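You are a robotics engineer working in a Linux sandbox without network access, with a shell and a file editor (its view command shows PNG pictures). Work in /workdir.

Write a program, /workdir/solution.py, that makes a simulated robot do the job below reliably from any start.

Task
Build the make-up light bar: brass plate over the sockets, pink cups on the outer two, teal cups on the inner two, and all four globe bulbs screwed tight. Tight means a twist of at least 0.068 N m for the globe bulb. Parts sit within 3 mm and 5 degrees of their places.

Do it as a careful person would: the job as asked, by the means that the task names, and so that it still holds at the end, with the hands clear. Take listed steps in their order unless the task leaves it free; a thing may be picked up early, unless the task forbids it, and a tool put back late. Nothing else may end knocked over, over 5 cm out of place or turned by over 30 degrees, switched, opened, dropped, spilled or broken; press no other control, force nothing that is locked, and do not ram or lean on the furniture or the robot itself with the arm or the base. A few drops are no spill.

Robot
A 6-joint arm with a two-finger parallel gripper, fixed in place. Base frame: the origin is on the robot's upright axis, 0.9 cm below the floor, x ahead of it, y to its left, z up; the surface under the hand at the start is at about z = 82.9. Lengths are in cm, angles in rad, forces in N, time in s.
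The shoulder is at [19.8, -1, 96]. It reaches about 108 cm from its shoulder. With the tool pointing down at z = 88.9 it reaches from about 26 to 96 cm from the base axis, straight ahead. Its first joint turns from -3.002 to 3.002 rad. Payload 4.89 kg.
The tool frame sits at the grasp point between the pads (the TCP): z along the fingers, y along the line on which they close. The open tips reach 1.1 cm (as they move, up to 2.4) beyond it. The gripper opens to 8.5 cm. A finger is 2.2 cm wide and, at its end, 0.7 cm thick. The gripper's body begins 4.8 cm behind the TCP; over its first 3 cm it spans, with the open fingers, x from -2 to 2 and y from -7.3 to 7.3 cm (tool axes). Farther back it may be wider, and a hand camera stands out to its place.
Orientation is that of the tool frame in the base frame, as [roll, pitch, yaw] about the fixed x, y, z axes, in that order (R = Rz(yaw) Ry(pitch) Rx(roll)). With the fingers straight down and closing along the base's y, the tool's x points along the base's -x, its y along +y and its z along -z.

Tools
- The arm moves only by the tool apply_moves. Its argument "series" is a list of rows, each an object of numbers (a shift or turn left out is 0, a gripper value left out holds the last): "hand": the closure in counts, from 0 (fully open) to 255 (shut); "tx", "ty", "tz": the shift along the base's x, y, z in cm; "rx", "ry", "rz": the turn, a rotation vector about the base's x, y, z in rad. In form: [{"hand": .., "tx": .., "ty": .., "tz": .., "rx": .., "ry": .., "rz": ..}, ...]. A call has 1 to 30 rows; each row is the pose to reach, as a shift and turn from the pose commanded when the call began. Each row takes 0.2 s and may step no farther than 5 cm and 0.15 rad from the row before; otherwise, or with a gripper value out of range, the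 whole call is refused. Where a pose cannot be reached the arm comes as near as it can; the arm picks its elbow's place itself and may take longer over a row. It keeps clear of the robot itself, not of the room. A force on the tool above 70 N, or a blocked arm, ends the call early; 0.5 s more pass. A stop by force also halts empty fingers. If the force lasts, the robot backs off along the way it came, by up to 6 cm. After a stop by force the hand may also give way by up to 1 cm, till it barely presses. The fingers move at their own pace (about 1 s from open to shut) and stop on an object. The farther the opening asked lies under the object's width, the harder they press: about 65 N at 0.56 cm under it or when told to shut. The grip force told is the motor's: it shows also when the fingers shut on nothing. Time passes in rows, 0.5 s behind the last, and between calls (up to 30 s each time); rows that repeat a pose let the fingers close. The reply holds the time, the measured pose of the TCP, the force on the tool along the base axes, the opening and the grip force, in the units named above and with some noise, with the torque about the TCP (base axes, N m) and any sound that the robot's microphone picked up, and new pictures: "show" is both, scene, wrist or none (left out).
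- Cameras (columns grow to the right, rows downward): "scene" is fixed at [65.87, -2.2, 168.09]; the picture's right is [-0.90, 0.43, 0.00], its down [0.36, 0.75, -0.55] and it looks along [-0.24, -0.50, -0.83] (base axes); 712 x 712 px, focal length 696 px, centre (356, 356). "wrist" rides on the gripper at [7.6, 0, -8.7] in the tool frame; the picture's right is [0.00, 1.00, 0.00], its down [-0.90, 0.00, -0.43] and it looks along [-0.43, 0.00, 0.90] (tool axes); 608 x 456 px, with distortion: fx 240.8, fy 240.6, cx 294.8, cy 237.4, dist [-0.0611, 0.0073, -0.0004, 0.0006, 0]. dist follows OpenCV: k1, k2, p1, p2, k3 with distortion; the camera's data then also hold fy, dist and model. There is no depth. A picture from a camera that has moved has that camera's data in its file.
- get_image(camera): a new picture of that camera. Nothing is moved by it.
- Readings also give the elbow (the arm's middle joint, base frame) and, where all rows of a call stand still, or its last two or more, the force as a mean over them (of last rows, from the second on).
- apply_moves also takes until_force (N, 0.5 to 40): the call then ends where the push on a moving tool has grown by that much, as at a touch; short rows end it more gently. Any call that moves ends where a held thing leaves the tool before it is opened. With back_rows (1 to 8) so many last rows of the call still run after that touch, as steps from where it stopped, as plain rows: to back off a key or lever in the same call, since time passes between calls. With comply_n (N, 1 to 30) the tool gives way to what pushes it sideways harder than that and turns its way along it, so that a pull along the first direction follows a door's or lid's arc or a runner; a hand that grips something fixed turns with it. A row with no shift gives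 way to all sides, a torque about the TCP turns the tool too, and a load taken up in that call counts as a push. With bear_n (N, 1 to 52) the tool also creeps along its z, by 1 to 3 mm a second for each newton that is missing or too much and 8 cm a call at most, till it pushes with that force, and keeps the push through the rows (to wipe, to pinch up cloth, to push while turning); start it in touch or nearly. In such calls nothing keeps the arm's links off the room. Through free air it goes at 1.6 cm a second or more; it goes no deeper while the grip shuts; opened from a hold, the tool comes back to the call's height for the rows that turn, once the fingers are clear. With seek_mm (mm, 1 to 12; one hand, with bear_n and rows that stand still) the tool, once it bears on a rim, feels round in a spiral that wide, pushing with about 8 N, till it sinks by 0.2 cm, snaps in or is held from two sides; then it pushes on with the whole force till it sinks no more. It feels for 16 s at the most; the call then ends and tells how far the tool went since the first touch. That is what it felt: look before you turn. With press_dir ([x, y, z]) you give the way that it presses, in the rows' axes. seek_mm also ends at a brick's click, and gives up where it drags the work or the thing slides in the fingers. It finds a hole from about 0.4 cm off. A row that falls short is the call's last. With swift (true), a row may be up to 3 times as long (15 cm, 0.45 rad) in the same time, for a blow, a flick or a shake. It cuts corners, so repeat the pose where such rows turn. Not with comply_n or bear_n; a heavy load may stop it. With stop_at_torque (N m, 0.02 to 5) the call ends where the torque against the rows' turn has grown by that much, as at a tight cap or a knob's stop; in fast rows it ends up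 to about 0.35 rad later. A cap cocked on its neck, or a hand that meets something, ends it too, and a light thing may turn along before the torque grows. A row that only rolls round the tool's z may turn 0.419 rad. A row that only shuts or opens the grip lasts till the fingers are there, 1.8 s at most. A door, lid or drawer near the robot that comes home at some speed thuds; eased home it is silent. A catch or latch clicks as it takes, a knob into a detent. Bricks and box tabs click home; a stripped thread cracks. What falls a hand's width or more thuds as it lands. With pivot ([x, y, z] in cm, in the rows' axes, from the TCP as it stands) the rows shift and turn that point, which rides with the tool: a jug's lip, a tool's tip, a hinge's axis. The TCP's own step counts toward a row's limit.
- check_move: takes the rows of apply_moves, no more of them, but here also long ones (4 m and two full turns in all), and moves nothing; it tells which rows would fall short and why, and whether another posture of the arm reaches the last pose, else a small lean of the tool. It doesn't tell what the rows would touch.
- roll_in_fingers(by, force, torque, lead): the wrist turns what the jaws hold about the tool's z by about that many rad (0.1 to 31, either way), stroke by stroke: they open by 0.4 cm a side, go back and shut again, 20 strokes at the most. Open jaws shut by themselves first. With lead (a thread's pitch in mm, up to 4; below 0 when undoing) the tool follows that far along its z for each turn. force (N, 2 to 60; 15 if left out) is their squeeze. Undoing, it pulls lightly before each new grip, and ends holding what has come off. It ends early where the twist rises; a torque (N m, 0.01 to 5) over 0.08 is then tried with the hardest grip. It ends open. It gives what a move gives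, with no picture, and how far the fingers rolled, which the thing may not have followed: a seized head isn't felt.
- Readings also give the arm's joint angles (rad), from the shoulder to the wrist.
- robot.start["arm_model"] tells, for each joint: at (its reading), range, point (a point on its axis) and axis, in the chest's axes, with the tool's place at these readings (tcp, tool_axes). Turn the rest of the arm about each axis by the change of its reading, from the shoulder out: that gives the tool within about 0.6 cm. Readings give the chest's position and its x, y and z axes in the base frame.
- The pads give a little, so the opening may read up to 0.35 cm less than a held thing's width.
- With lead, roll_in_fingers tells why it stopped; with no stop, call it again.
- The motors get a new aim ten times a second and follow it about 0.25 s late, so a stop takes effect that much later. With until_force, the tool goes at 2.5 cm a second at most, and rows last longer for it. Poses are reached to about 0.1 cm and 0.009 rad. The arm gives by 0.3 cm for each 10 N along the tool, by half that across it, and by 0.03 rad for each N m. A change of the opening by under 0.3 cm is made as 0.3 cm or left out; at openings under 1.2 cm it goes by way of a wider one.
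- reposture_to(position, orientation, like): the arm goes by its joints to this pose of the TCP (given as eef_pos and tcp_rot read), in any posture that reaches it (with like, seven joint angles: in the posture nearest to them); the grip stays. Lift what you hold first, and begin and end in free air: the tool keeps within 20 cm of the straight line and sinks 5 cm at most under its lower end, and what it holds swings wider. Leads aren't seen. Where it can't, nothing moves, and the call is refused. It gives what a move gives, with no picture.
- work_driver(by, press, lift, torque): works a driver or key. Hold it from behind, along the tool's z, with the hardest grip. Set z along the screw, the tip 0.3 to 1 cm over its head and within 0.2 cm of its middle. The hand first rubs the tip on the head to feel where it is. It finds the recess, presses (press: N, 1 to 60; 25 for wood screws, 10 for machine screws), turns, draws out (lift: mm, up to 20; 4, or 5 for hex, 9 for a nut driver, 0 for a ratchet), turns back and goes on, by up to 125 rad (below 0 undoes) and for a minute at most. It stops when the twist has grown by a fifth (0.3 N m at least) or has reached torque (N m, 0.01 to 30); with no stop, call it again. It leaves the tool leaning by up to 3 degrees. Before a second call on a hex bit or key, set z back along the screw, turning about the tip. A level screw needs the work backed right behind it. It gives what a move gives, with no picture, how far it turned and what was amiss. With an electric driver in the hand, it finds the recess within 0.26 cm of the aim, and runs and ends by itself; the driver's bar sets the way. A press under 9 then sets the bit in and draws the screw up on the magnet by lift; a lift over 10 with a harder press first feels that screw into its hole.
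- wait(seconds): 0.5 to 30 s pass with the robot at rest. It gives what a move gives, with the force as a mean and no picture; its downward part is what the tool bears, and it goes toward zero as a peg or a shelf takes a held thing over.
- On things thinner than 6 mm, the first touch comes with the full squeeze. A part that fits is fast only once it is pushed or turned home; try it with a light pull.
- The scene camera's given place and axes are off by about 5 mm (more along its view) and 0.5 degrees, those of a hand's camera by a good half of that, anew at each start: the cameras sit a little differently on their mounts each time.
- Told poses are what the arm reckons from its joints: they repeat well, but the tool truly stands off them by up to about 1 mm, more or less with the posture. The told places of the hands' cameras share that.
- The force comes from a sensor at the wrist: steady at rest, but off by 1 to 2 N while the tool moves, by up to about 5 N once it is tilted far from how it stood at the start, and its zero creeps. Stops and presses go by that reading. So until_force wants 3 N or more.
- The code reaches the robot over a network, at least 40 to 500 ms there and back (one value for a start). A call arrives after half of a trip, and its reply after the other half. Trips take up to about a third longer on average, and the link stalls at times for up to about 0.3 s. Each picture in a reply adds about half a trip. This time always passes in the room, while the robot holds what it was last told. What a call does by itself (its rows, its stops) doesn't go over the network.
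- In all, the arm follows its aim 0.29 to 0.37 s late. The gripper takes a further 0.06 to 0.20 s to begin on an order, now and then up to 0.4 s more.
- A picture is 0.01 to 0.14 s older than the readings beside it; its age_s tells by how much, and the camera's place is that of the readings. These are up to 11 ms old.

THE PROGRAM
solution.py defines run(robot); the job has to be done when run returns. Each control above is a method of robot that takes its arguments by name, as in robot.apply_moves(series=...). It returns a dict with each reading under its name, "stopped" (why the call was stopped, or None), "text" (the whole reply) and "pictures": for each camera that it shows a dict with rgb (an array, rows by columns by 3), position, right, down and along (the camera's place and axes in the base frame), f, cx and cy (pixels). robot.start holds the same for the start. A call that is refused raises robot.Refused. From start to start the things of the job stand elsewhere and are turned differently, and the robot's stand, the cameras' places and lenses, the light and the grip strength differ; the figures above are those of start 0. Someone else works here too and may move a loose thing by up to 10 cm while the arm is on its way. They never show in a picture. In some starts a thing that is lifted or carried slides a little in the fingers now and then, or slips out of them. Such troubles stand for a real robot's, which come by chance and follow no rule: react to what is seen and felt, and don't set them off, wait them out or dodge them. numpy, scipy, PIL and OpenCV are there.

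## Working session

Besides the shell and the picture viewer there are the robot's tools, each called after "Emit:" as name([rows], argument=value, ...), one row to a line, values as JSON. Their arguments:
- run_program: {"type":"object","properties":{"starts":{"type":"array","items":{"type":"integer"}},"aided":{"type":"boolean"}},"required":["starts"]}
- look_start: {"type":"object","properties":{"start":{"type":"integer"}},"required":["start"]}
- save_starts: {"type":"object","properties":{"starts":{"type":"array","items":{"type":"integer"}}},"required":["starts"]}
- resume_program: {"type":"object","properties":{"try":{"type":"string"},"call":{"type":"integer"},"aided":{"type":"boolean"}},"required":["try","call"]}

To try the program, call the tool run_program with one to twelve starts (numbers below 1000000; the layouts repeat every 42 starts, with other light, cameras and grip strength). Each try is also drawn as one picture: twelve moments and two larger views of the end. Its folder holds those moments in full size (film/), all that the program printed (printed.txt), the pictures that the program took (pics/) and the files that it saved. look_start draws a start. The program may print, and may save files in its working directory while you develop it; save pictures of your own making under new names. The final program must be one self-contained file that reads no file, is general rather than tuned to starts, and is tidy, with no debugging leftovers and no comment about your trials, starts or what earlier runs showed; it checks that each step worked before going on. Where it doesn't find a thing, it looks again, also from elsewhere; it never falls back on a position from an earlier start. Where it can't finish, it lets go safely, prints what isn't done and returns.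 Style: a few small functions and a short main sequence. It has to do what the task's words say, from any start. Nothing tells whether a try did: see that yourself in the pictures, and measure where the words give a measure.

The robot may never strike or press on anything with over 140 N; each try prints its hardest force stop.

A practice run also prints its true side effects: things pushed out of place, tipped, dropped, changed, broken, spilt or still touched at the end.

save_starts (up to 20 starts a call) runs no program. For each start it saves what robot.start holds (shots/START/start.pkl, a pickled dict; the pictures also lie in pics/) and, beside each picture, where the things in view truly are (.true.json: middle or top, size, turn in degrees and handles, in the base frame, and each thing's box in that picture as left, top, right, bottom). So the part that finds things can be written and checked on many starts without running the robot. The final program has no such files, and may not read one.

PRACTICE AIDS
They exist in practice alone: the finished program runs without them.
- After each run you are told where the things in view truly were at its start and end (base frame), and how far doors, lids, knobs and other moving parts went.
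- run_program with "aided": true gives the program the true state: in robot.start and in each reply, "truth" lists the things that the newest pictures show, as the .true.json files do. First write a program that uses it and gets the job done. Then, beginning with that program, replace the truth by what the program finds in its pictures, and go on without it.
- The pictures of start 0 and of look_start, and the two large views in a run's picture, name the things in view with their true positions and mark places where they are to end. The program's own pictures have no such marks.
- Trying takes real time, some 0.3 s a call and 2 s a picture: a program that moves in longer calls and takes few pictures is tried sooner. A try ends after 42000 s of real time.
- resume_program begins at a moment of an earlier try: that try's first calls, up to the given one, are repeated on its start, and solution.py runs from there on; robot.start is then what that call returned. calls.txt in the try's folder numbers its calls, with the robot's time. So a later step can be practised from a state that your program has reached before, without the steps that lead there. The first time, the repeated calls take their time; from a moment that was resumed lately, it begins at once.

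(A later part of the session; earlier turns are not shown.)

```bash
cd /workdir; cat src/d_task.py
```

```text
# ---------------------------------------------------------------- the parts and where they are

# A part's frame sits in the middle of its top (a bulb's: of its globe), with z along its axis.
# skin: where it shows its tint; radius, below, above: its extent; width: where it is gripped;
# grip: the TCP's height over it; seat: its height over the socket's top once it is on;
# height, spread: where it may be over the board; loose: how far a guess may be off (shifts, turns).
Part = namedtuple("Part", "name tint outline skin radius below above width grip seat height spread loose")
PLATE = Part("brass plate", "brass", plate_outline, plate_skin, radius=2.8, below=PLATE_THICK, above=0.0,
             width=5.6, grip=0.9, seat=PLATE_SEAT - SOCKET_TOP, height=1.5, spread=5.0,
             loose=(1.0, 1.0, 1.5, 0.9, 0.2, 0.06))
PINK = Part("pink cup", "pink", cup_outline, cup_skin, radius=2.1, below=CUP_HEIGHT, above=0.0,
            width=3.35, grip=1.45, seat=0.03, height=3.45, spread=3.05, loose=(1.2, 1.2, 1.4, 0.45, 0.45, 0.3))
TEAL = PINK._replace(name="teal cup", tint="teal")
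BULB = Part("bulb", "white", globe_outline, globe_skin, radius=GLOBE_RADIUS, below=STEM, above=GLOBE_RADIUS,
            width=5.0, grip=0.5, seat=STEM - 1.0, height=5.0, spread=4.5, loose=(1.3, 1.3, 2.0, 0, 0, 0))
CUPS = (PINK, TEAL)
CUP_RESTS = turn([(0, 0, 0), (np.pi, 0, 0), *CUP_LIES * level(np.arange(6) * np.pi / 3)])
GOOD_FIT = 0.8


def board_guesses(scene):
    """Yields where the fixed camera sees the board, then places round the spot that it looks at."""
    yield see_board(scene)
    watched = scene.eye + scene.axes[2] * (BOARD_Z - scene.eye[2]) / scene.axes[2, 2]
    for heading in bearing(watched) + np.array([0, 0.35, -0.35, -0.7, 0, 0.7]):
        yield Pose(np.mean(WORK_RANGE) * level(heading) + BOARD_Z * UP, turn((heading + np.pi / 2) * UP))


def find_bar(arm):
    """A rough pose of the sockets' row, with y toward the robot, and the board's colour."""
    for board in filter(None, board_guesses(View(arm.robot.start["pictures"]["scene"]))):
        along = board.heading() + np.pi * (np.sin(arm.facing(board.position) - board.heading()) < 0)
        arm.swing_toward(board.position)
        for x, y in ((-9, 3), (0, 8), (9, 3), (-9, -2)):
            spot = board.position + turn(along * UP) @ (x, y, 0)
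            view = arm.view_of(spot, (3, 0, 24), along + np.pi / 2)
            for row in rows_among(bores(view, spot + SOCKET_TOP * UP, 25)) if view else []:
                bar = row_pose(view, row, along)
                view = arm.view_of(bar.point([1, -6, -SOCKET_TOP]), (3, 0, 24), bar.heading() + np.pi / 2) or view
                colours = view.colour(plane_grid(bar.point([10, -9, -SOCKET_TOP]), 12, 0.5))
                return bar, np.median(colours[greenest(colours, 0.45)], 0)
    raise Trouble("the light bar is nowhere to be seen")


def sight_sockets(arm, bar):
    """Look at the row from many sides; gives (picture, socket, pixel) for each socket seen."""
    sightings = []
    for side, lean, x, distance in ((1, 0, 0, 20), (1, 0, -8, 8), (0, 0, -4, 10), (1, 0.45, 8, 10),
                                    (1, -0.4, 0, 12), (2, 0.3, 4, 10), (2, -0.1, -6, 8)):
        axes = downward(bar.heading() + side * np.pi / 2, lean)
        pose = Pose(bar.point([x, 0, 0]) - axes @ (3, 0, distance), axes)
        if arm.reaches(pose):
            view = arm.look(pose)
            for k, guess in enumerate(bar.point(ROW)):
                top = see_socket(view, guess, 1.5) if view.shows(guess) else None
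                if top is not None:
                    sightings.append((view.picture, k, view.project(top)))
    return sightings


def calibrate(arm, bar):
    """The exact pose of the sockets' row; corrects the hand camera's place along with it."""
    def misses(p):
        tops = Pose(p[6:9], turn(p[9] * UP)).point(ROW * p[10])
        pixels = [View(picture, p[:6]).project(tops[k]) - pixel for picture, k, pixel in sightings]
        return np.r_[np.ravel(pixels) / 0.3, p[:3] / 0.3, p[3:6] / 0.006, (p[10] - 1) / 0.01]

    def slopes(p):
        return np.transpose([(misses(p + d) - misses(p - d)) / 2e-3 for d in 1e-3 * np.eye(11)])

    for _ in range(3):
        sightings = sight_sockets(arm, bar)
        best = least_squares(misses, np.r_[arm.mount, bar.position, bar.heading(), 1], slopes, loss="soft_l1")
        arm.mount, bar = best.x[:6], Pose(best.x[6:9], turn(best.x[9] * UP))
        if len(sightings) >= 12 and np.median(abs(best.fun)) < 1:
            return bar
    raise Trouble("the sockets cannot be measured")


class Bench:
    """What is known of the work place: the bar, the parts on it and the loose things round it."""

    def __init__(self, arm):
        self.arm = arm
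        rough, self.green = find_bar(arm)
        self.bar = calibrate(arm, rough)
        self.floor = self.bar.position[2] - SOCKET_TOP
        self.across = self.bar.heading() + np.pi / 2
        self.placed, self.loose, self.holders = [], {}, []
        self.look_first, self.bumps = {}, []

    def spot(self, x, y):
        """A point on the board: x along the bar from its middle, y toward the robot."""
        return self.bar.point([x, y, -SOCKET_TOP])

    def covers(self, point, margin=0.0):
        """Whether the point is on the board or on the free table before and beside it."""
        x, y, _ = self.bar.inverse().point(point)
        return -40 - margin < x < 56 + margin and -24 - margin < y < 21 + margin

    def is_loose(self, part, pose):
        """Whether a part seen at this pose is another than those that are on the bar."""
        return all(apart(pose.position, place.position) > 2.5 for kind, place in self.placed if kind is part)

    def place_of(self, part, socket):
        return self.bar @ Pose((0 if socket is None else ROW[socket]) + part.seat * UP)

    def columns(self):
        """The known things as upright columns: x, y, top, radius and whether the top is a dome."""
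        along = self.bar.point(np.outer(np.linspace(-15, 15, 16), [1, 0, 0]))
        things = self.placed + [(part, pose) for part, poses in self.loose.items() for pose in poses]
        return np.array([[*p[:2], self.floor + PLATE_SEAT, 2.7, 0] for p in along]
                        + [[*p, SOCKET_RADII[1], 0] for p in self.bar.point(ROW)]
                        + [[*p[:2], self.floor + HOLDER_TOP, 1.9, 0] for p in self.holders]
                        + [[*(pose.position + part.above * UP), part.radius, part is BULB] for part, pose in things])

    def top_under(self, points, margin):
        """The height of the highest known thing within the margin of each point."""
        columns = self.columns()
        top, radius, dome = columns[:, 2:].T
        out = np.maximum(apart(points[..., None, :], columns) - margin, 0)
        sag = dome * (radius - np.sqrt(np.maximum(radius ** 2 - out ** 2, 0)))
        return np.where(out < radius, top - sag, 0).max(-1)

    def rise(self):
        """Take the hand up over everything on the board."""
        self.arm.hover(self.arm.aim.at_height(max(self.arm.aim.position[2], self.floor + 13.5)))


def guesses(bench, view, part, centre):
    """Rough poses at which the view may show such a part."""
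    grid = plane_grid(np.r_[centre[:2], bench.floor + part.height], 26, 0.2 if part is PLATE else 0.3)
    if part is PLATE:
        holes = peaks(view.match(circle(grid, HOLE_RADIUS, count=16), 1.0).mean(-1), grid, 0.4)
        return [row_pose(view, row, bench.bar.heading()) for row in rows_among(holes)][:8]
    mask = tint_masks(view.colour(grid), bench.green)[part.tint]
    return [Pose(spot) for spot in spots(mask, grid, part.radius) if bench.covers(spot, 2)][:12]


def is_tinted(bench, views, part, pose):
    """Whether the views show the part's colour at this pose; a fallen cup's must also end round it."""
    def share(strokes):
        colours = [view.colour(strokes(pose, view.eye)) for view in views]
        return tint_masks(np.array(colours), bench.green)[part.tint].mean()

    if part in CUPS and pose.tilt() > 0.7:
        return share(part.skin) > 0.4 and share(cup_halo) < 0.12
    return share(part.skin) > 0.2


def locate(bench, views, part, guess, reach, along=None):
    """The part's pose near the guess and how well it fits; a cup may have fallen over."""
    starts, shares = [guess], [1.0]
    if part in CUPS:
        starts, shares = [Pose(guess.point(-UP) + axes[:, 2], axes) for axes in CUP_RESTS], [1.4, 0.8]
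    best, best_quality = guess, 0
    for pose in starts:
        for share in shares:
            pose, quality = fit(views, part.outline, pose, share * np.array(reach), along)
            rests = pose.position[2] < bench.floor + part.height + part.spread + 0.5
            if quality > best_quality and rests and is_tinted(bench, views, part, pose):
                best, best_quality = pose, quality
        if best_quality > GOOD_FIT and best.tilt() < 0.7:
            break
    return best, best_quality


def survey(bench, view, part, centre):
    """The poses of the loose parts of this kind that the view shows."""
    found = []
    for guess in guesses(bench, view, part, centre):
        reach, axes = part.loose, None
        if part is not PLATE:
            axes = view.ray_axes(guess.position)
            reach = (1.0, 1.0, part.spread / abs(axes[2, 2])) + reach[3:]
        pose, quality = locate(bench, [view], part, guess, reach, axes)
        is_new = all(np.linalg.norm(pose.position - other.position) > 2.5 for other in found)
        if quality > GOOD_FIT and is_new and bench.covers(pose.position) and bench.is_loose(part, pose):
            found.append(pose)
    return found


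def with_stem(views, globe, reach):
    """A bulb's pose, turned to where its stem shows; unturned where the globe hides that."""
    pose, quality = fit(views, stem_outline, globe, (0, 0, 0, reach, reach, 0))
    return pose if quality > 0.52 else globe


def with_skirt(views, cup, quality):
    """A leaning cup's pose and fit; as its shadow may pass for its skirt, leans to all sides are tried."""
    leans = turn(0.3 * level(np.arange(6) * np.pi / 3))
    fits = [fit(views, cup_outline, Pose(cup.position, axes), (0.3, 0.3, 0.3, 0.15, 0.15, 0)) for axes in leans]
    return max(fits + [(cup, quality)], key=lambda option: option[1])


def close_views(bench, part, point):
    """Yields two close views of the point and, if more is needed, these with two from the sides."""
    height = max(7.0, bench.top_under(point, 12) + 3 - point[2])
    heading = bench.across if part is PLATE else bench.arm.facing(point)
    bench.rise()
    views = []
    for stations in ([(0, (4, -4, height + 3)), (0, (0, 0, height))],
                     [(1.6, (2, 0, height + 2)), (-1.6, (2, 0, height + 2))]):
        views += filter(None, [bench.arm.view_of(point, offset, heading + side) for side, offset in stations])
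        if views:
            yield views


def inspect(bench, part, guess):
    """The part's pose as close views show it, or None if it is not there."""
    for views in close_views(bench, part, guess.position):
        pose, quality = locate(bench, views, part, guess, part.loose)
        if quality < 0.55:
            break
        if part is BULB:
            pose = with_stem(views, Pose(pose.position), 3.0)
        elif part in CUPS and 0.08 < pose.tilt() < 0.7:
            pose, quality = with_skirt(views, pose, quality)
        lying = part is BULB and pose.position[2] < bench.floor + STEM - 0.6
        if quality > GOOD_FIT and not (lying and pose.tilt() < 0.1):
            return pose if pose.tilt() > 0.08 else Pose(pose.position, turn(pose.heading() * UP))
    return None


def lookouts(bench, part):
    """Places to look for a part from above: where one was last left, then all round the board."""
    places = [(x, y) for y in (-9, 4, 15) for x in ((30, 0, 15, -20) if part in CUPS else (0, 30, 15, -20))]
    if part in bench.look_first:
        x, y, _ = bench.bar.inverse().point(bench.look_first[part])
        places.insert(0, (x, max(y, -14)))
    return [bench.spot(x, y) for x, y in places + [(44, 6)]]


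def search(bench, part, near):
    """Find a loose part, if possible the nearest; where one proves not to be there, look afresh."""
    stations, dismissed = lookouts(bench, part), []
    near = bench.look_first.pop(part, near)
    while stations:
        bench.rise()
        view = bench.arm.view_of(stations[0], (3, 0, 24))
        found = bench.loose[part] = survey(bench, view, part, stations[0]) if view else []
        if view and not bench.holders:
            bench.loose[BULB] = survey(bench, view, BULB, stations[0])
            bench.holders = [bulb.position for bulb in bench.loose[BULB]]
        fresh = [pose for pose in found if all(apart(pose.position, point) > 3 for point in dismissed)]
        if not fresh:
            stations.pop(0)
            continue
        guess = min(fresh, key=lambda pose: apart(pose.position, near))
        pose = inspect(bench, part, guess)
        if pose is not None and bench.is_loose(part, pose):
            found.remove(guess)
            return pose
        dismissed.append(guess.position)
    raise Trouble(f"no {part.name} is to be seen")


# ---------------------------------------------------------------- handling

def tip_length(opening):
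    """How far the finger tips reach beyond the TCP."""
    return 2.5 - 1.4 * (opening / WIDE_OPEN) ** 2


def hand_points(opening):
    """Points on the outside of the fingers, the gripper's body and its camera."""
    half, tip = opening / 2, tip_length(opening)
    corners = ((1.1, half, tip), (1.1, half + 0.7, tip), (1.1, half + 0.8, -0.5), (1.9, half + 2.2, -2.5),
               (2, half / 2 + 5.2, -5), (2, half / 2 + 5.2, -8), (2, 3.5, -4.8), (2, 0, -4.8), (4, 3, -9), (4, 3, -16))
    points = [(sx * x, sy * y, z) for x, y, z in corners for sx in (-1, 0, 1) for sy in (-1, 1)]
    return np.array(points + [(x, y, -7.5) for x in (6, 10) for y in (-4, 0, 4)])


def ways_to_grip(part, pose):
    """Tool poses that would grip the part, each with how awkward it makes the carrying."""
    if part is PLATE:
        for x in np.arange(-8.4, 8.5, 1.4):
            for heading in (np.pi, 0):
                yield pose @ Pose([x, 0, part.grip], downward(heading)), 0.1 * abs(x)
        return
    for heading in np.radians(np.arange(0, 360, 10)):
        if part is BULB:  # leaning, so that the camera sees the stem; or with the tips, just to shift it
            for lean in (0.25, 0.45, 0.6, 0.75):
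                yield pose @ aimed(0 * UP, heading, lean, part.grip), 2 * lean
            yield aimed(pose.position, heading, 0, tip_length(part.width) + 0.1), 4
        elif pose.tilt() < 1.2:
            for lean in (0, 0.2, 0.35, 0.5, 0.7, 0.9):
                yield pose @ aimed(0.55 * np.sin(lean) * UP, heading, lean, part.grip), 2 * lean
        else:  # a fallen cup is taken by its skirt, to tip it up in steps
            for back, cost in ((0.55, 0), (0, 3)):
                yield pose @ aimed(-1.85 * UP, heading, pose.tilt() - back, 1.1), cost


def best_grip(bench, part, pose):
    """The handiest tool pose within reach that grips the part and keeps clear of other things."""
    ground = min(bench.floor, pose.position[2] - 1.5)
    options = []
    for tool, cost in ways_to_grip(part, pose):
        lean = np.pi - tool.tilt()
        if lean < 1.1:
            points = tool.point(hand_points(part.width + PLAY))
            clash = np.maximum(np.maximum(bench.top_under(points, 0.2), ground) - points[:, 2], 0).sum()
            bumps = sum(np.linalg.norm(bump.position - tool.position) < 1.3
                        and np.linalg.norm(bump.axes - tool.axes) < 0.7 for bump in bench.bumps)
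            cost += 3 * (clash + bumps + lean ** 2) + 0.3 * abs(bench.arm.posture(tool).roll)
            options.append((cost, tool))
    for _, tool in sorted(options, key=lambda option: option[0]):
        if bench.arm.reaches(tool):
            return tool
    raise Trouble(f"the {part.name} is out of reach")


def approach(arm, tool, opening):
    """Come down to the pose, the last bit along the fingers; tells whether the hand got there."""
    before = tool @ Pose(-3 * UP)
    arm.hover(arm.aim + 8 * np.sin(tool.tilt()) * UP)
    arm.hover(before.at_height(max(arm.aim.position[2], before.position[2])), opening)
    touched = arm.feel_to(before, 6) or arm.feel_to(tool, 6)
    return not touched or np.linalg.norm(arm.tool.position - tool.position) < 0.4


def pick(bench, part, pose, tool):
    """Grip the part with the hand at this pose; gives the part's pose in the tool's frame."""
    arm = bench.arm
    if not approach(arm, tool, part.width + PLAY):
        bench.bumps.append(tool)
        raise Trouble(f"something is in the way round the {part.name}")
    held = arm.tool.inverse() @ pose
    arm.grip(part.width - 0.4)
    check_hold(arm, part)
    return Pose(held.position * [1, 0, 1], held.axes)


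def check_hold(arm, part):
    if not arm.holds(part.width):
        raise Trouble(f"the {part.name} is not in the fingers")


def in_hand(arm, part, held, view):
    """The held part's pose in the tool's frame, corrected if the view shows that it has slid."""
    before = arm.tool @ held
    turns = (0, 0, 0) if part is BULB else (0.03, 0.4, 0.03)
    fits = [fit([view], part.outline, before, (far, 0.15, far) + turns, arm.tool.axes) for far in (0.3, 0.9, 1.5)]
    pose, quality = max(fits, key=lambda option: option[1])
    if part is BULB:
        pose = with_stem([view], pose, 0.4)
    marks = ROW[1:3] if part is PLATE else np.outer([0, -part.below], UP)
    pixels = np.linalg.norm(view.project(pose.point(marks)) - view.project(before.point(marks)), axis=1).max()
    has_slid = pixels > 2.5 or np.linalg.norm(pose.position - before.position) > 0.25
    return arm.tool.inverse() @ pose if quality > 0.5 and has_slid else held


def tool_for(bench, part, held, place):
    """The tool pose that has the held part at the place; a round part may be turned any way."""
    if part is PLATE:
        return place @ held.inverse()
    axes = downward(bench.across)
    axes = Rotation.align_vectors([UP], [axes @ held.axes[:, 2]])[0].as_matrix() @ axes
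    return Pose(place.position - axes @ held.position, axes)


def tool_for_shifting(bench, part, held):
    """The tool pose that lays the held part on the board's free end, handier than it lay."""
    lean = np.clip(np.pi - held.tilt() - (BULB_LIES if part is BULB else 0), 0, 0.7)
    roll = np.clip(-bearing(-held.axes[:, 2]), -2.2, 2.2)
    axes = downward(bench.across, lean) @ turn(roll * UP)
    return Pose(bench.spot(24, -7) - axes @ held.position, axes)


def carry(bench, part, held, tool):
    """Lift the part over what stands on the way and take the hand to above this pose."""
    arm = bench.arm
    now, goal = arm.tool @ held, tool @ held
    ends = 1.2 * ROW if part is PLATE else 0 * ROW
    top = bench.top_under(np.linspace(now.point(ends), goal.point(ends), 30), part.radius + 0.8).max()
    height = max(max(top, bench.bar.position[2]) + part.below + 1.3, now.position[2] + 2)
    arm.move(arm.aim + 2 * UP, step=0.7)
    arm.hover(arm.aim + (height - now.position[2] - 2) * UP, step=2)
    check_hold(arm, part)
    arm.move(tool + (height - goal.position[2]) * UP, step=2.5)
    check_hold(arm, part)


def set_down(bench, part, held, tool):
    carry(bench, part, held, tool)
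    bench.arm.feel_to(tool + -0.3 * UP, 4)


def line_up(bench, part, held, socket):
    """Carry the part to beside its socket and look at both; gives how it is held by then."""
    aside = (0 if part is PLATE else -8) * level(bench.across)
    carry(bench, part, held, tool_for(bench, part, held, bench.place_of(part, socket) + aside))
    view = bench.arm.look()
    if part is not PLATE:
        expected = bench.bar.point(ROW[socket])
        top = see_socket(view, expected, 1.0) if view.shows(expected) else None
        bench.bar += 0 if top is None else top - expected
    return in_hand(bench.arm, part, held, view)


def stands_in(arm, held, place):
    """Look whether the held bulb is in its socket, and right it there, as a wedged one may jump out."""
    for _ in range(2):
        view = arm.look()
        miss = (arm.tool @ in_hand(arm, BULB, held, view)).position - place.position
        if abs(miss[2]) > 0.45 or np.linalg.norm(miss) > 0.9:
            return False
        if np.linalg.norm(miss) < 0.25:
            break
        arm.feel_to(arm.aim + miss * [-1, -1, 0])
        arm.feel_to(arm.aim + -0.6 * UP)
    return True


def lower(bench, part, held, place, may_seek):
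    """Lower the held part to the place, feeling round for it if need be; tells whether it may be let go."""
    arm, home = bench.arm, tool_for(bench, part, held, place)
    arm.move(home + (part.below - part.seat + 0.9) * UP, step=2)
    arm.feel_to(home + -0.5 * UP)
    if not arm.holds(part.width):
        return True
    if may_seek and arm.tool.position[2] > home.position[2] + 0.5:
        arm.send(np.zeros(6), 4, bear_n=8, seek_mm=5, press_dir=[0, 0, -1])
        arm.feel_to(arm.aim.at_height(home.position[2] - 0.5))
    return stands_in(arm, held, place) if part is BULB else arm.tool.position[2] < home.position[2] + 0.5


def seat(bench, part, held, socket):
    """Put the held part on its socket (the plate: on all four) or take it back; tells if it went home."""
    origin = bench.arm.tool @ held
    for may_seek in (False, False, True, True):
        held = line_up(bench, part, held, socket)
        if lower(bench, part, held, bench.place_of(part, socket), may_seek):
            return True
    set_down(bench, part, held, origin @ held.inverse())
    return False


def let_go(bench):
    """Open the fingers a little, draw them back and rise."""
    arm = bench.arm
    opening = arm.reply["width"] + PLAY if arm.holds() else None
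    arm.grip(opening)
    arm.move(arm.aim @ Pose(-4 * UP), opening, step=2, until_force=20)
    bench.rise()


def pull_clear(bench, plate):
    """Dip the shut fingers' corner into a hole of the plate and draw it away from the bar."""
    arm = bench.arm
    away = -level(bench.across)
    hole = min(plate.point(ROW[1:3]), key=lambda point: point @ away)
    corner = Pose([-1.1, 0, tip_length(0)])
    approach(arm, Pose(hole + 0.3 * away - 0.8 * UP, downward(bench.across, -0.4)) @ corner.inverse(), 0)
    arm.feel_to(arm.aim + (3 * away + 0.1 * UP), 20)


def sits(bench, part, socket):
    """Look whether the part shows at its place as well as in any pose near it, and note it if so."""
    place = bench.place_of(part, socket)
    rivals = [place @ Pose([x, 0, 0]) for x in ((-PITCH, 0, PITCH) if part is PLATE else (0,))]
    for views in close_views(bench, part, place.position):
        pose, quality = fit(views, part.outline, place, 0.35 * np.array(part.loose))
        needed = max(GOOD_FIT, *(fit(views, part.outline, rival, part.loose)[1] for rival in rivals)) - 0.1
        if quality > needed and pose.tilt() < 0.15 and is_tinted(bench, views, part, pose):
            bench.placed.append((part, pose))
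            bench.look_first.pop(part, None)
            return True
    return False


def bring(bench, part, socket, pose):
    """Take the part to its socket, or else lay it handier; tells whether it went home."""
    from_bar = bench.bar.inverse().point(pose.position)
    if part is PLATE and -7 < from_bar[1] < 0 and from_bar[2] < part.seat - 0.5:
        pull_clear(bench, pose)
        return False
    if part in CUPS and pose.tilt() >= 1.2:
        part = part._replace(width=2 * part.radius)
    held = pick(bench, part, pose, best_grip(bench, part, pose))
    if np.pi - held.tilt() < 1.0:
        return seat(bench, part, held, socket)
    set_down(bench, part, held, tool_for_shifting(bench, part, held))
    return False


def install(bench, part, socket):
    """Fetch a part and put it on its socket; tells whether it is seen to sit there."""
    if part in bench.look_first and sits(bench, part, socket):
        return True
    pose = search(bench, part, bench.place_of(part, socket).position)
    try:
        went_home = bring(bench, part, socket, pose)
    finally:
        bench.look_first[part] = bench.arm.tool.position
    let_go(bench)
    return went_home and sits(bench, part, socket)


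def twist(arm, angle, rate, limit):
    """Turn the gripped bulb in along its thread; gives how far it went and whether it was stopped."""
    before = arm.aim.heading()
    way = np.r_[0, 0, -LEAD * angle / (2 * np.pi), 0, 0, -angle]
    stopped = arm.send(way, int(np.ceil(angle / rate)), stop_at_torque=limit)
    return wrap(before - arm.aim.heading() - angle / 2) + angle / 2, stopped


def regrip(arm, heading):
    arm.grip(BULB.width + 1.0)
    back = wrap(heading - arm.aim.heading() - 2.0) + 2.0
    arm.send(np.r_[0, 0, 0, 0, 0, back], max(1, int(np.ceil(abs(back) / 0.4))))
    arm.grip(BULB.width - 0.35)
    check_hold(arm, BULB)


def resists(arm):
    """Whether the bulb holds against twice the twist asked for, tried in a few tiny turns."""
    for angle in (0.01, 0.005, 0.005, 0.01):
        arm.send(np.r_[0, 0, 0, 0, 0, -angle], 1, rest=2)
        if arm.reply["torque"][2] > 2 * TIGHT:
            return True
    return False


def turn_till_tight(arm, first):
    """Turn in strokes that begin at the heading `first`, slowly near the thread's end."""
    turned, room, snug, stopped = 0.0, 0.0, False, False
    for _ in range(60):
        if room < 0.2:
            regrip(arm, first)
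            room = 4.05
        if snug:
            angle, stopped = twist(arm, min(room, 0.23), 0.008, 0.2)
        elif turned < THREAD - 1.4:
            angle, stopped = twist(arm, min(room, THREAD - 1.3 - turned), 0.2, 0.2)
        else:
            angle, snug = twist(arm, min(room, 1.15), 0.04, 0.035)
        turned, room = turned + angle, room - angle
        if stopped or turned > THREAD + 2 * np.pi:
            break
    return resists(arm)


def globe_height(bench, socket):
    """Look how high the globe stands over its socket; if it has moved aside, so has the bar."""
    top, globe = bench.bar.point(ROW[socket]), inspect(bench, BULB, bench.place_of(BULB, socket))
    if globe is None:
        raise Trouble("the bulb is not to be seen in its socket")
    if apart(globe.position, top) > 0.6:
        bench.bar += (globe.position - top) * [1, 1, 0]
    return globe.position[2] - top[2]


def screw(bench, socket):
    """Screw in the bulb that stands in the socket; tells whether it is felt tight and seen sunk."""
    arm, height = bench.arm, globe_height(bench, socket)
    globe = bench.bar.point(ROW[socket] + height * UP)
    first = arm.facing(globe) + 2.0
    if not approach(arm, aimed(globe, first, 0, BULB.grip), BULB.width + PLAY):
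        raise Trouble("something is in the way round the bulb")
    tight = turn_till_tight(arm, first)
    let_go(bench)
    return tight and globe_height(bench, socket) < BULB.seat - 0.35


# ---------------------------------------------------------------- the job

def complete(bench, step, *arguments):
    """Repeat a step till its own check tells that it is done; what is held at a mishap is put down."""
    arm = bench.arm
    for _ in range(8):
        try:
            if step(bench, *arguments):
                return
        except Trouble as trouble:
            print(f"Trying again: {trouble}.")
            if arm.holds():
                arm.feel_to(arm.aim.at_height(bench.floor), 4)
            let_go(bench)
    raise Trouble("this step does not work out")


def run(robot):
    steps = [("the brass plate", install, PLATE, None)]
    for cup, k in ((PINK, 0), (PINK, 3), (TEAL, 1), (TEAL, 2)):
        steps += [(f"the {cup.name} on socket {k + 1}", install, cup, k)]
    for k in range(4):
        steps += [(f"the bulb in socket {k + 1}", install, BULB, k), (f"tightening bulb {k + 1}", screw, k)]
    arm = Arm(robot)
    try:
        bench = Bench(arm)
        while steps:
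            complete(bench, *steps[0][1:])
            steps.pop(0)
        print("The light bar is built.")
    except Trouble as trouble:
        print(f"Stopped: {trouble}. Not done: {', '.join(step[0] for step in steps)}.")
        if arm.holds():
            arm.grip(arm.reply["width"] + PLAY)
    arm.feel_to(arm.aim + 6 * UP, 10)
```

```bash
cd /workdir; for i in $(seq 1 55); do if [ -f /tmp/bash_jobs.1000/2feb9f214c97/rc ]; then break; fi; sleep 10; done; cat /tmp/bash_jobs.1000/2feb9f214c97/stdout; cat /tmp/bash_jobs.1000/2feb9f214c97/stderr
```

```text
new None {'brass': '8/8+0', 'white': '32/32+0', 'pink': '16/16+3', 'teal': '16/16+0'}
new (0.68, 0.0, -0.42) {'brass': '8/8+0', 'white': '32/32+0', 'pink': '16/16+0', 'teal': '16/16+0'}
new (0.76, -0.16, -0.34) {'brass': '8/8+0', 'white': '32/32+0', 'pink': '15/16+0', 'teal': '16/16+0'}
new (0.76, 0.03, -0.46) {'brass': '8/8+0', 'white': '32/32+0', 'pink': '16/16+0', 'teal': '16/16+0'}
new (0.38, -0.31, -0.19) {'brass': '8/8+0', 'white': '32/32+0', 'pink': '16/16+3', 'teal': '16/16+0'}
old None {'brass': '8/8+0', 'white': '32/32+0', 'pink': '16/16+3', 'teal': '16/16+0'}
old (0.68, 0.0, -0.42) {'brass': '8/8+0', 'white': '32/32+0', 'pink': '16/16+0', 'teal': '16/16+0'}
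old (0.38, -0.31, -0.19) {'brass': '8/8+0', 'white': '32/32+0', 'pink': '16/16+2', 'teal': '16/16+0'}

real	12m23.457s
user	19m19.647s
sys	0m8.941s
```

```bash
cd /workdir; cat src/a_head.py src/b_view.py src/c_arm.py src/d_task.py > solution.py; python -m py_compile solution.py && awk 'length>120' solution.py | wc -l; wc -l solution.py; cp solution.py final_candidate_5.py; rm -rf src_v8; cp -r src src_v8
```

```text
0
1080 solution.py
```

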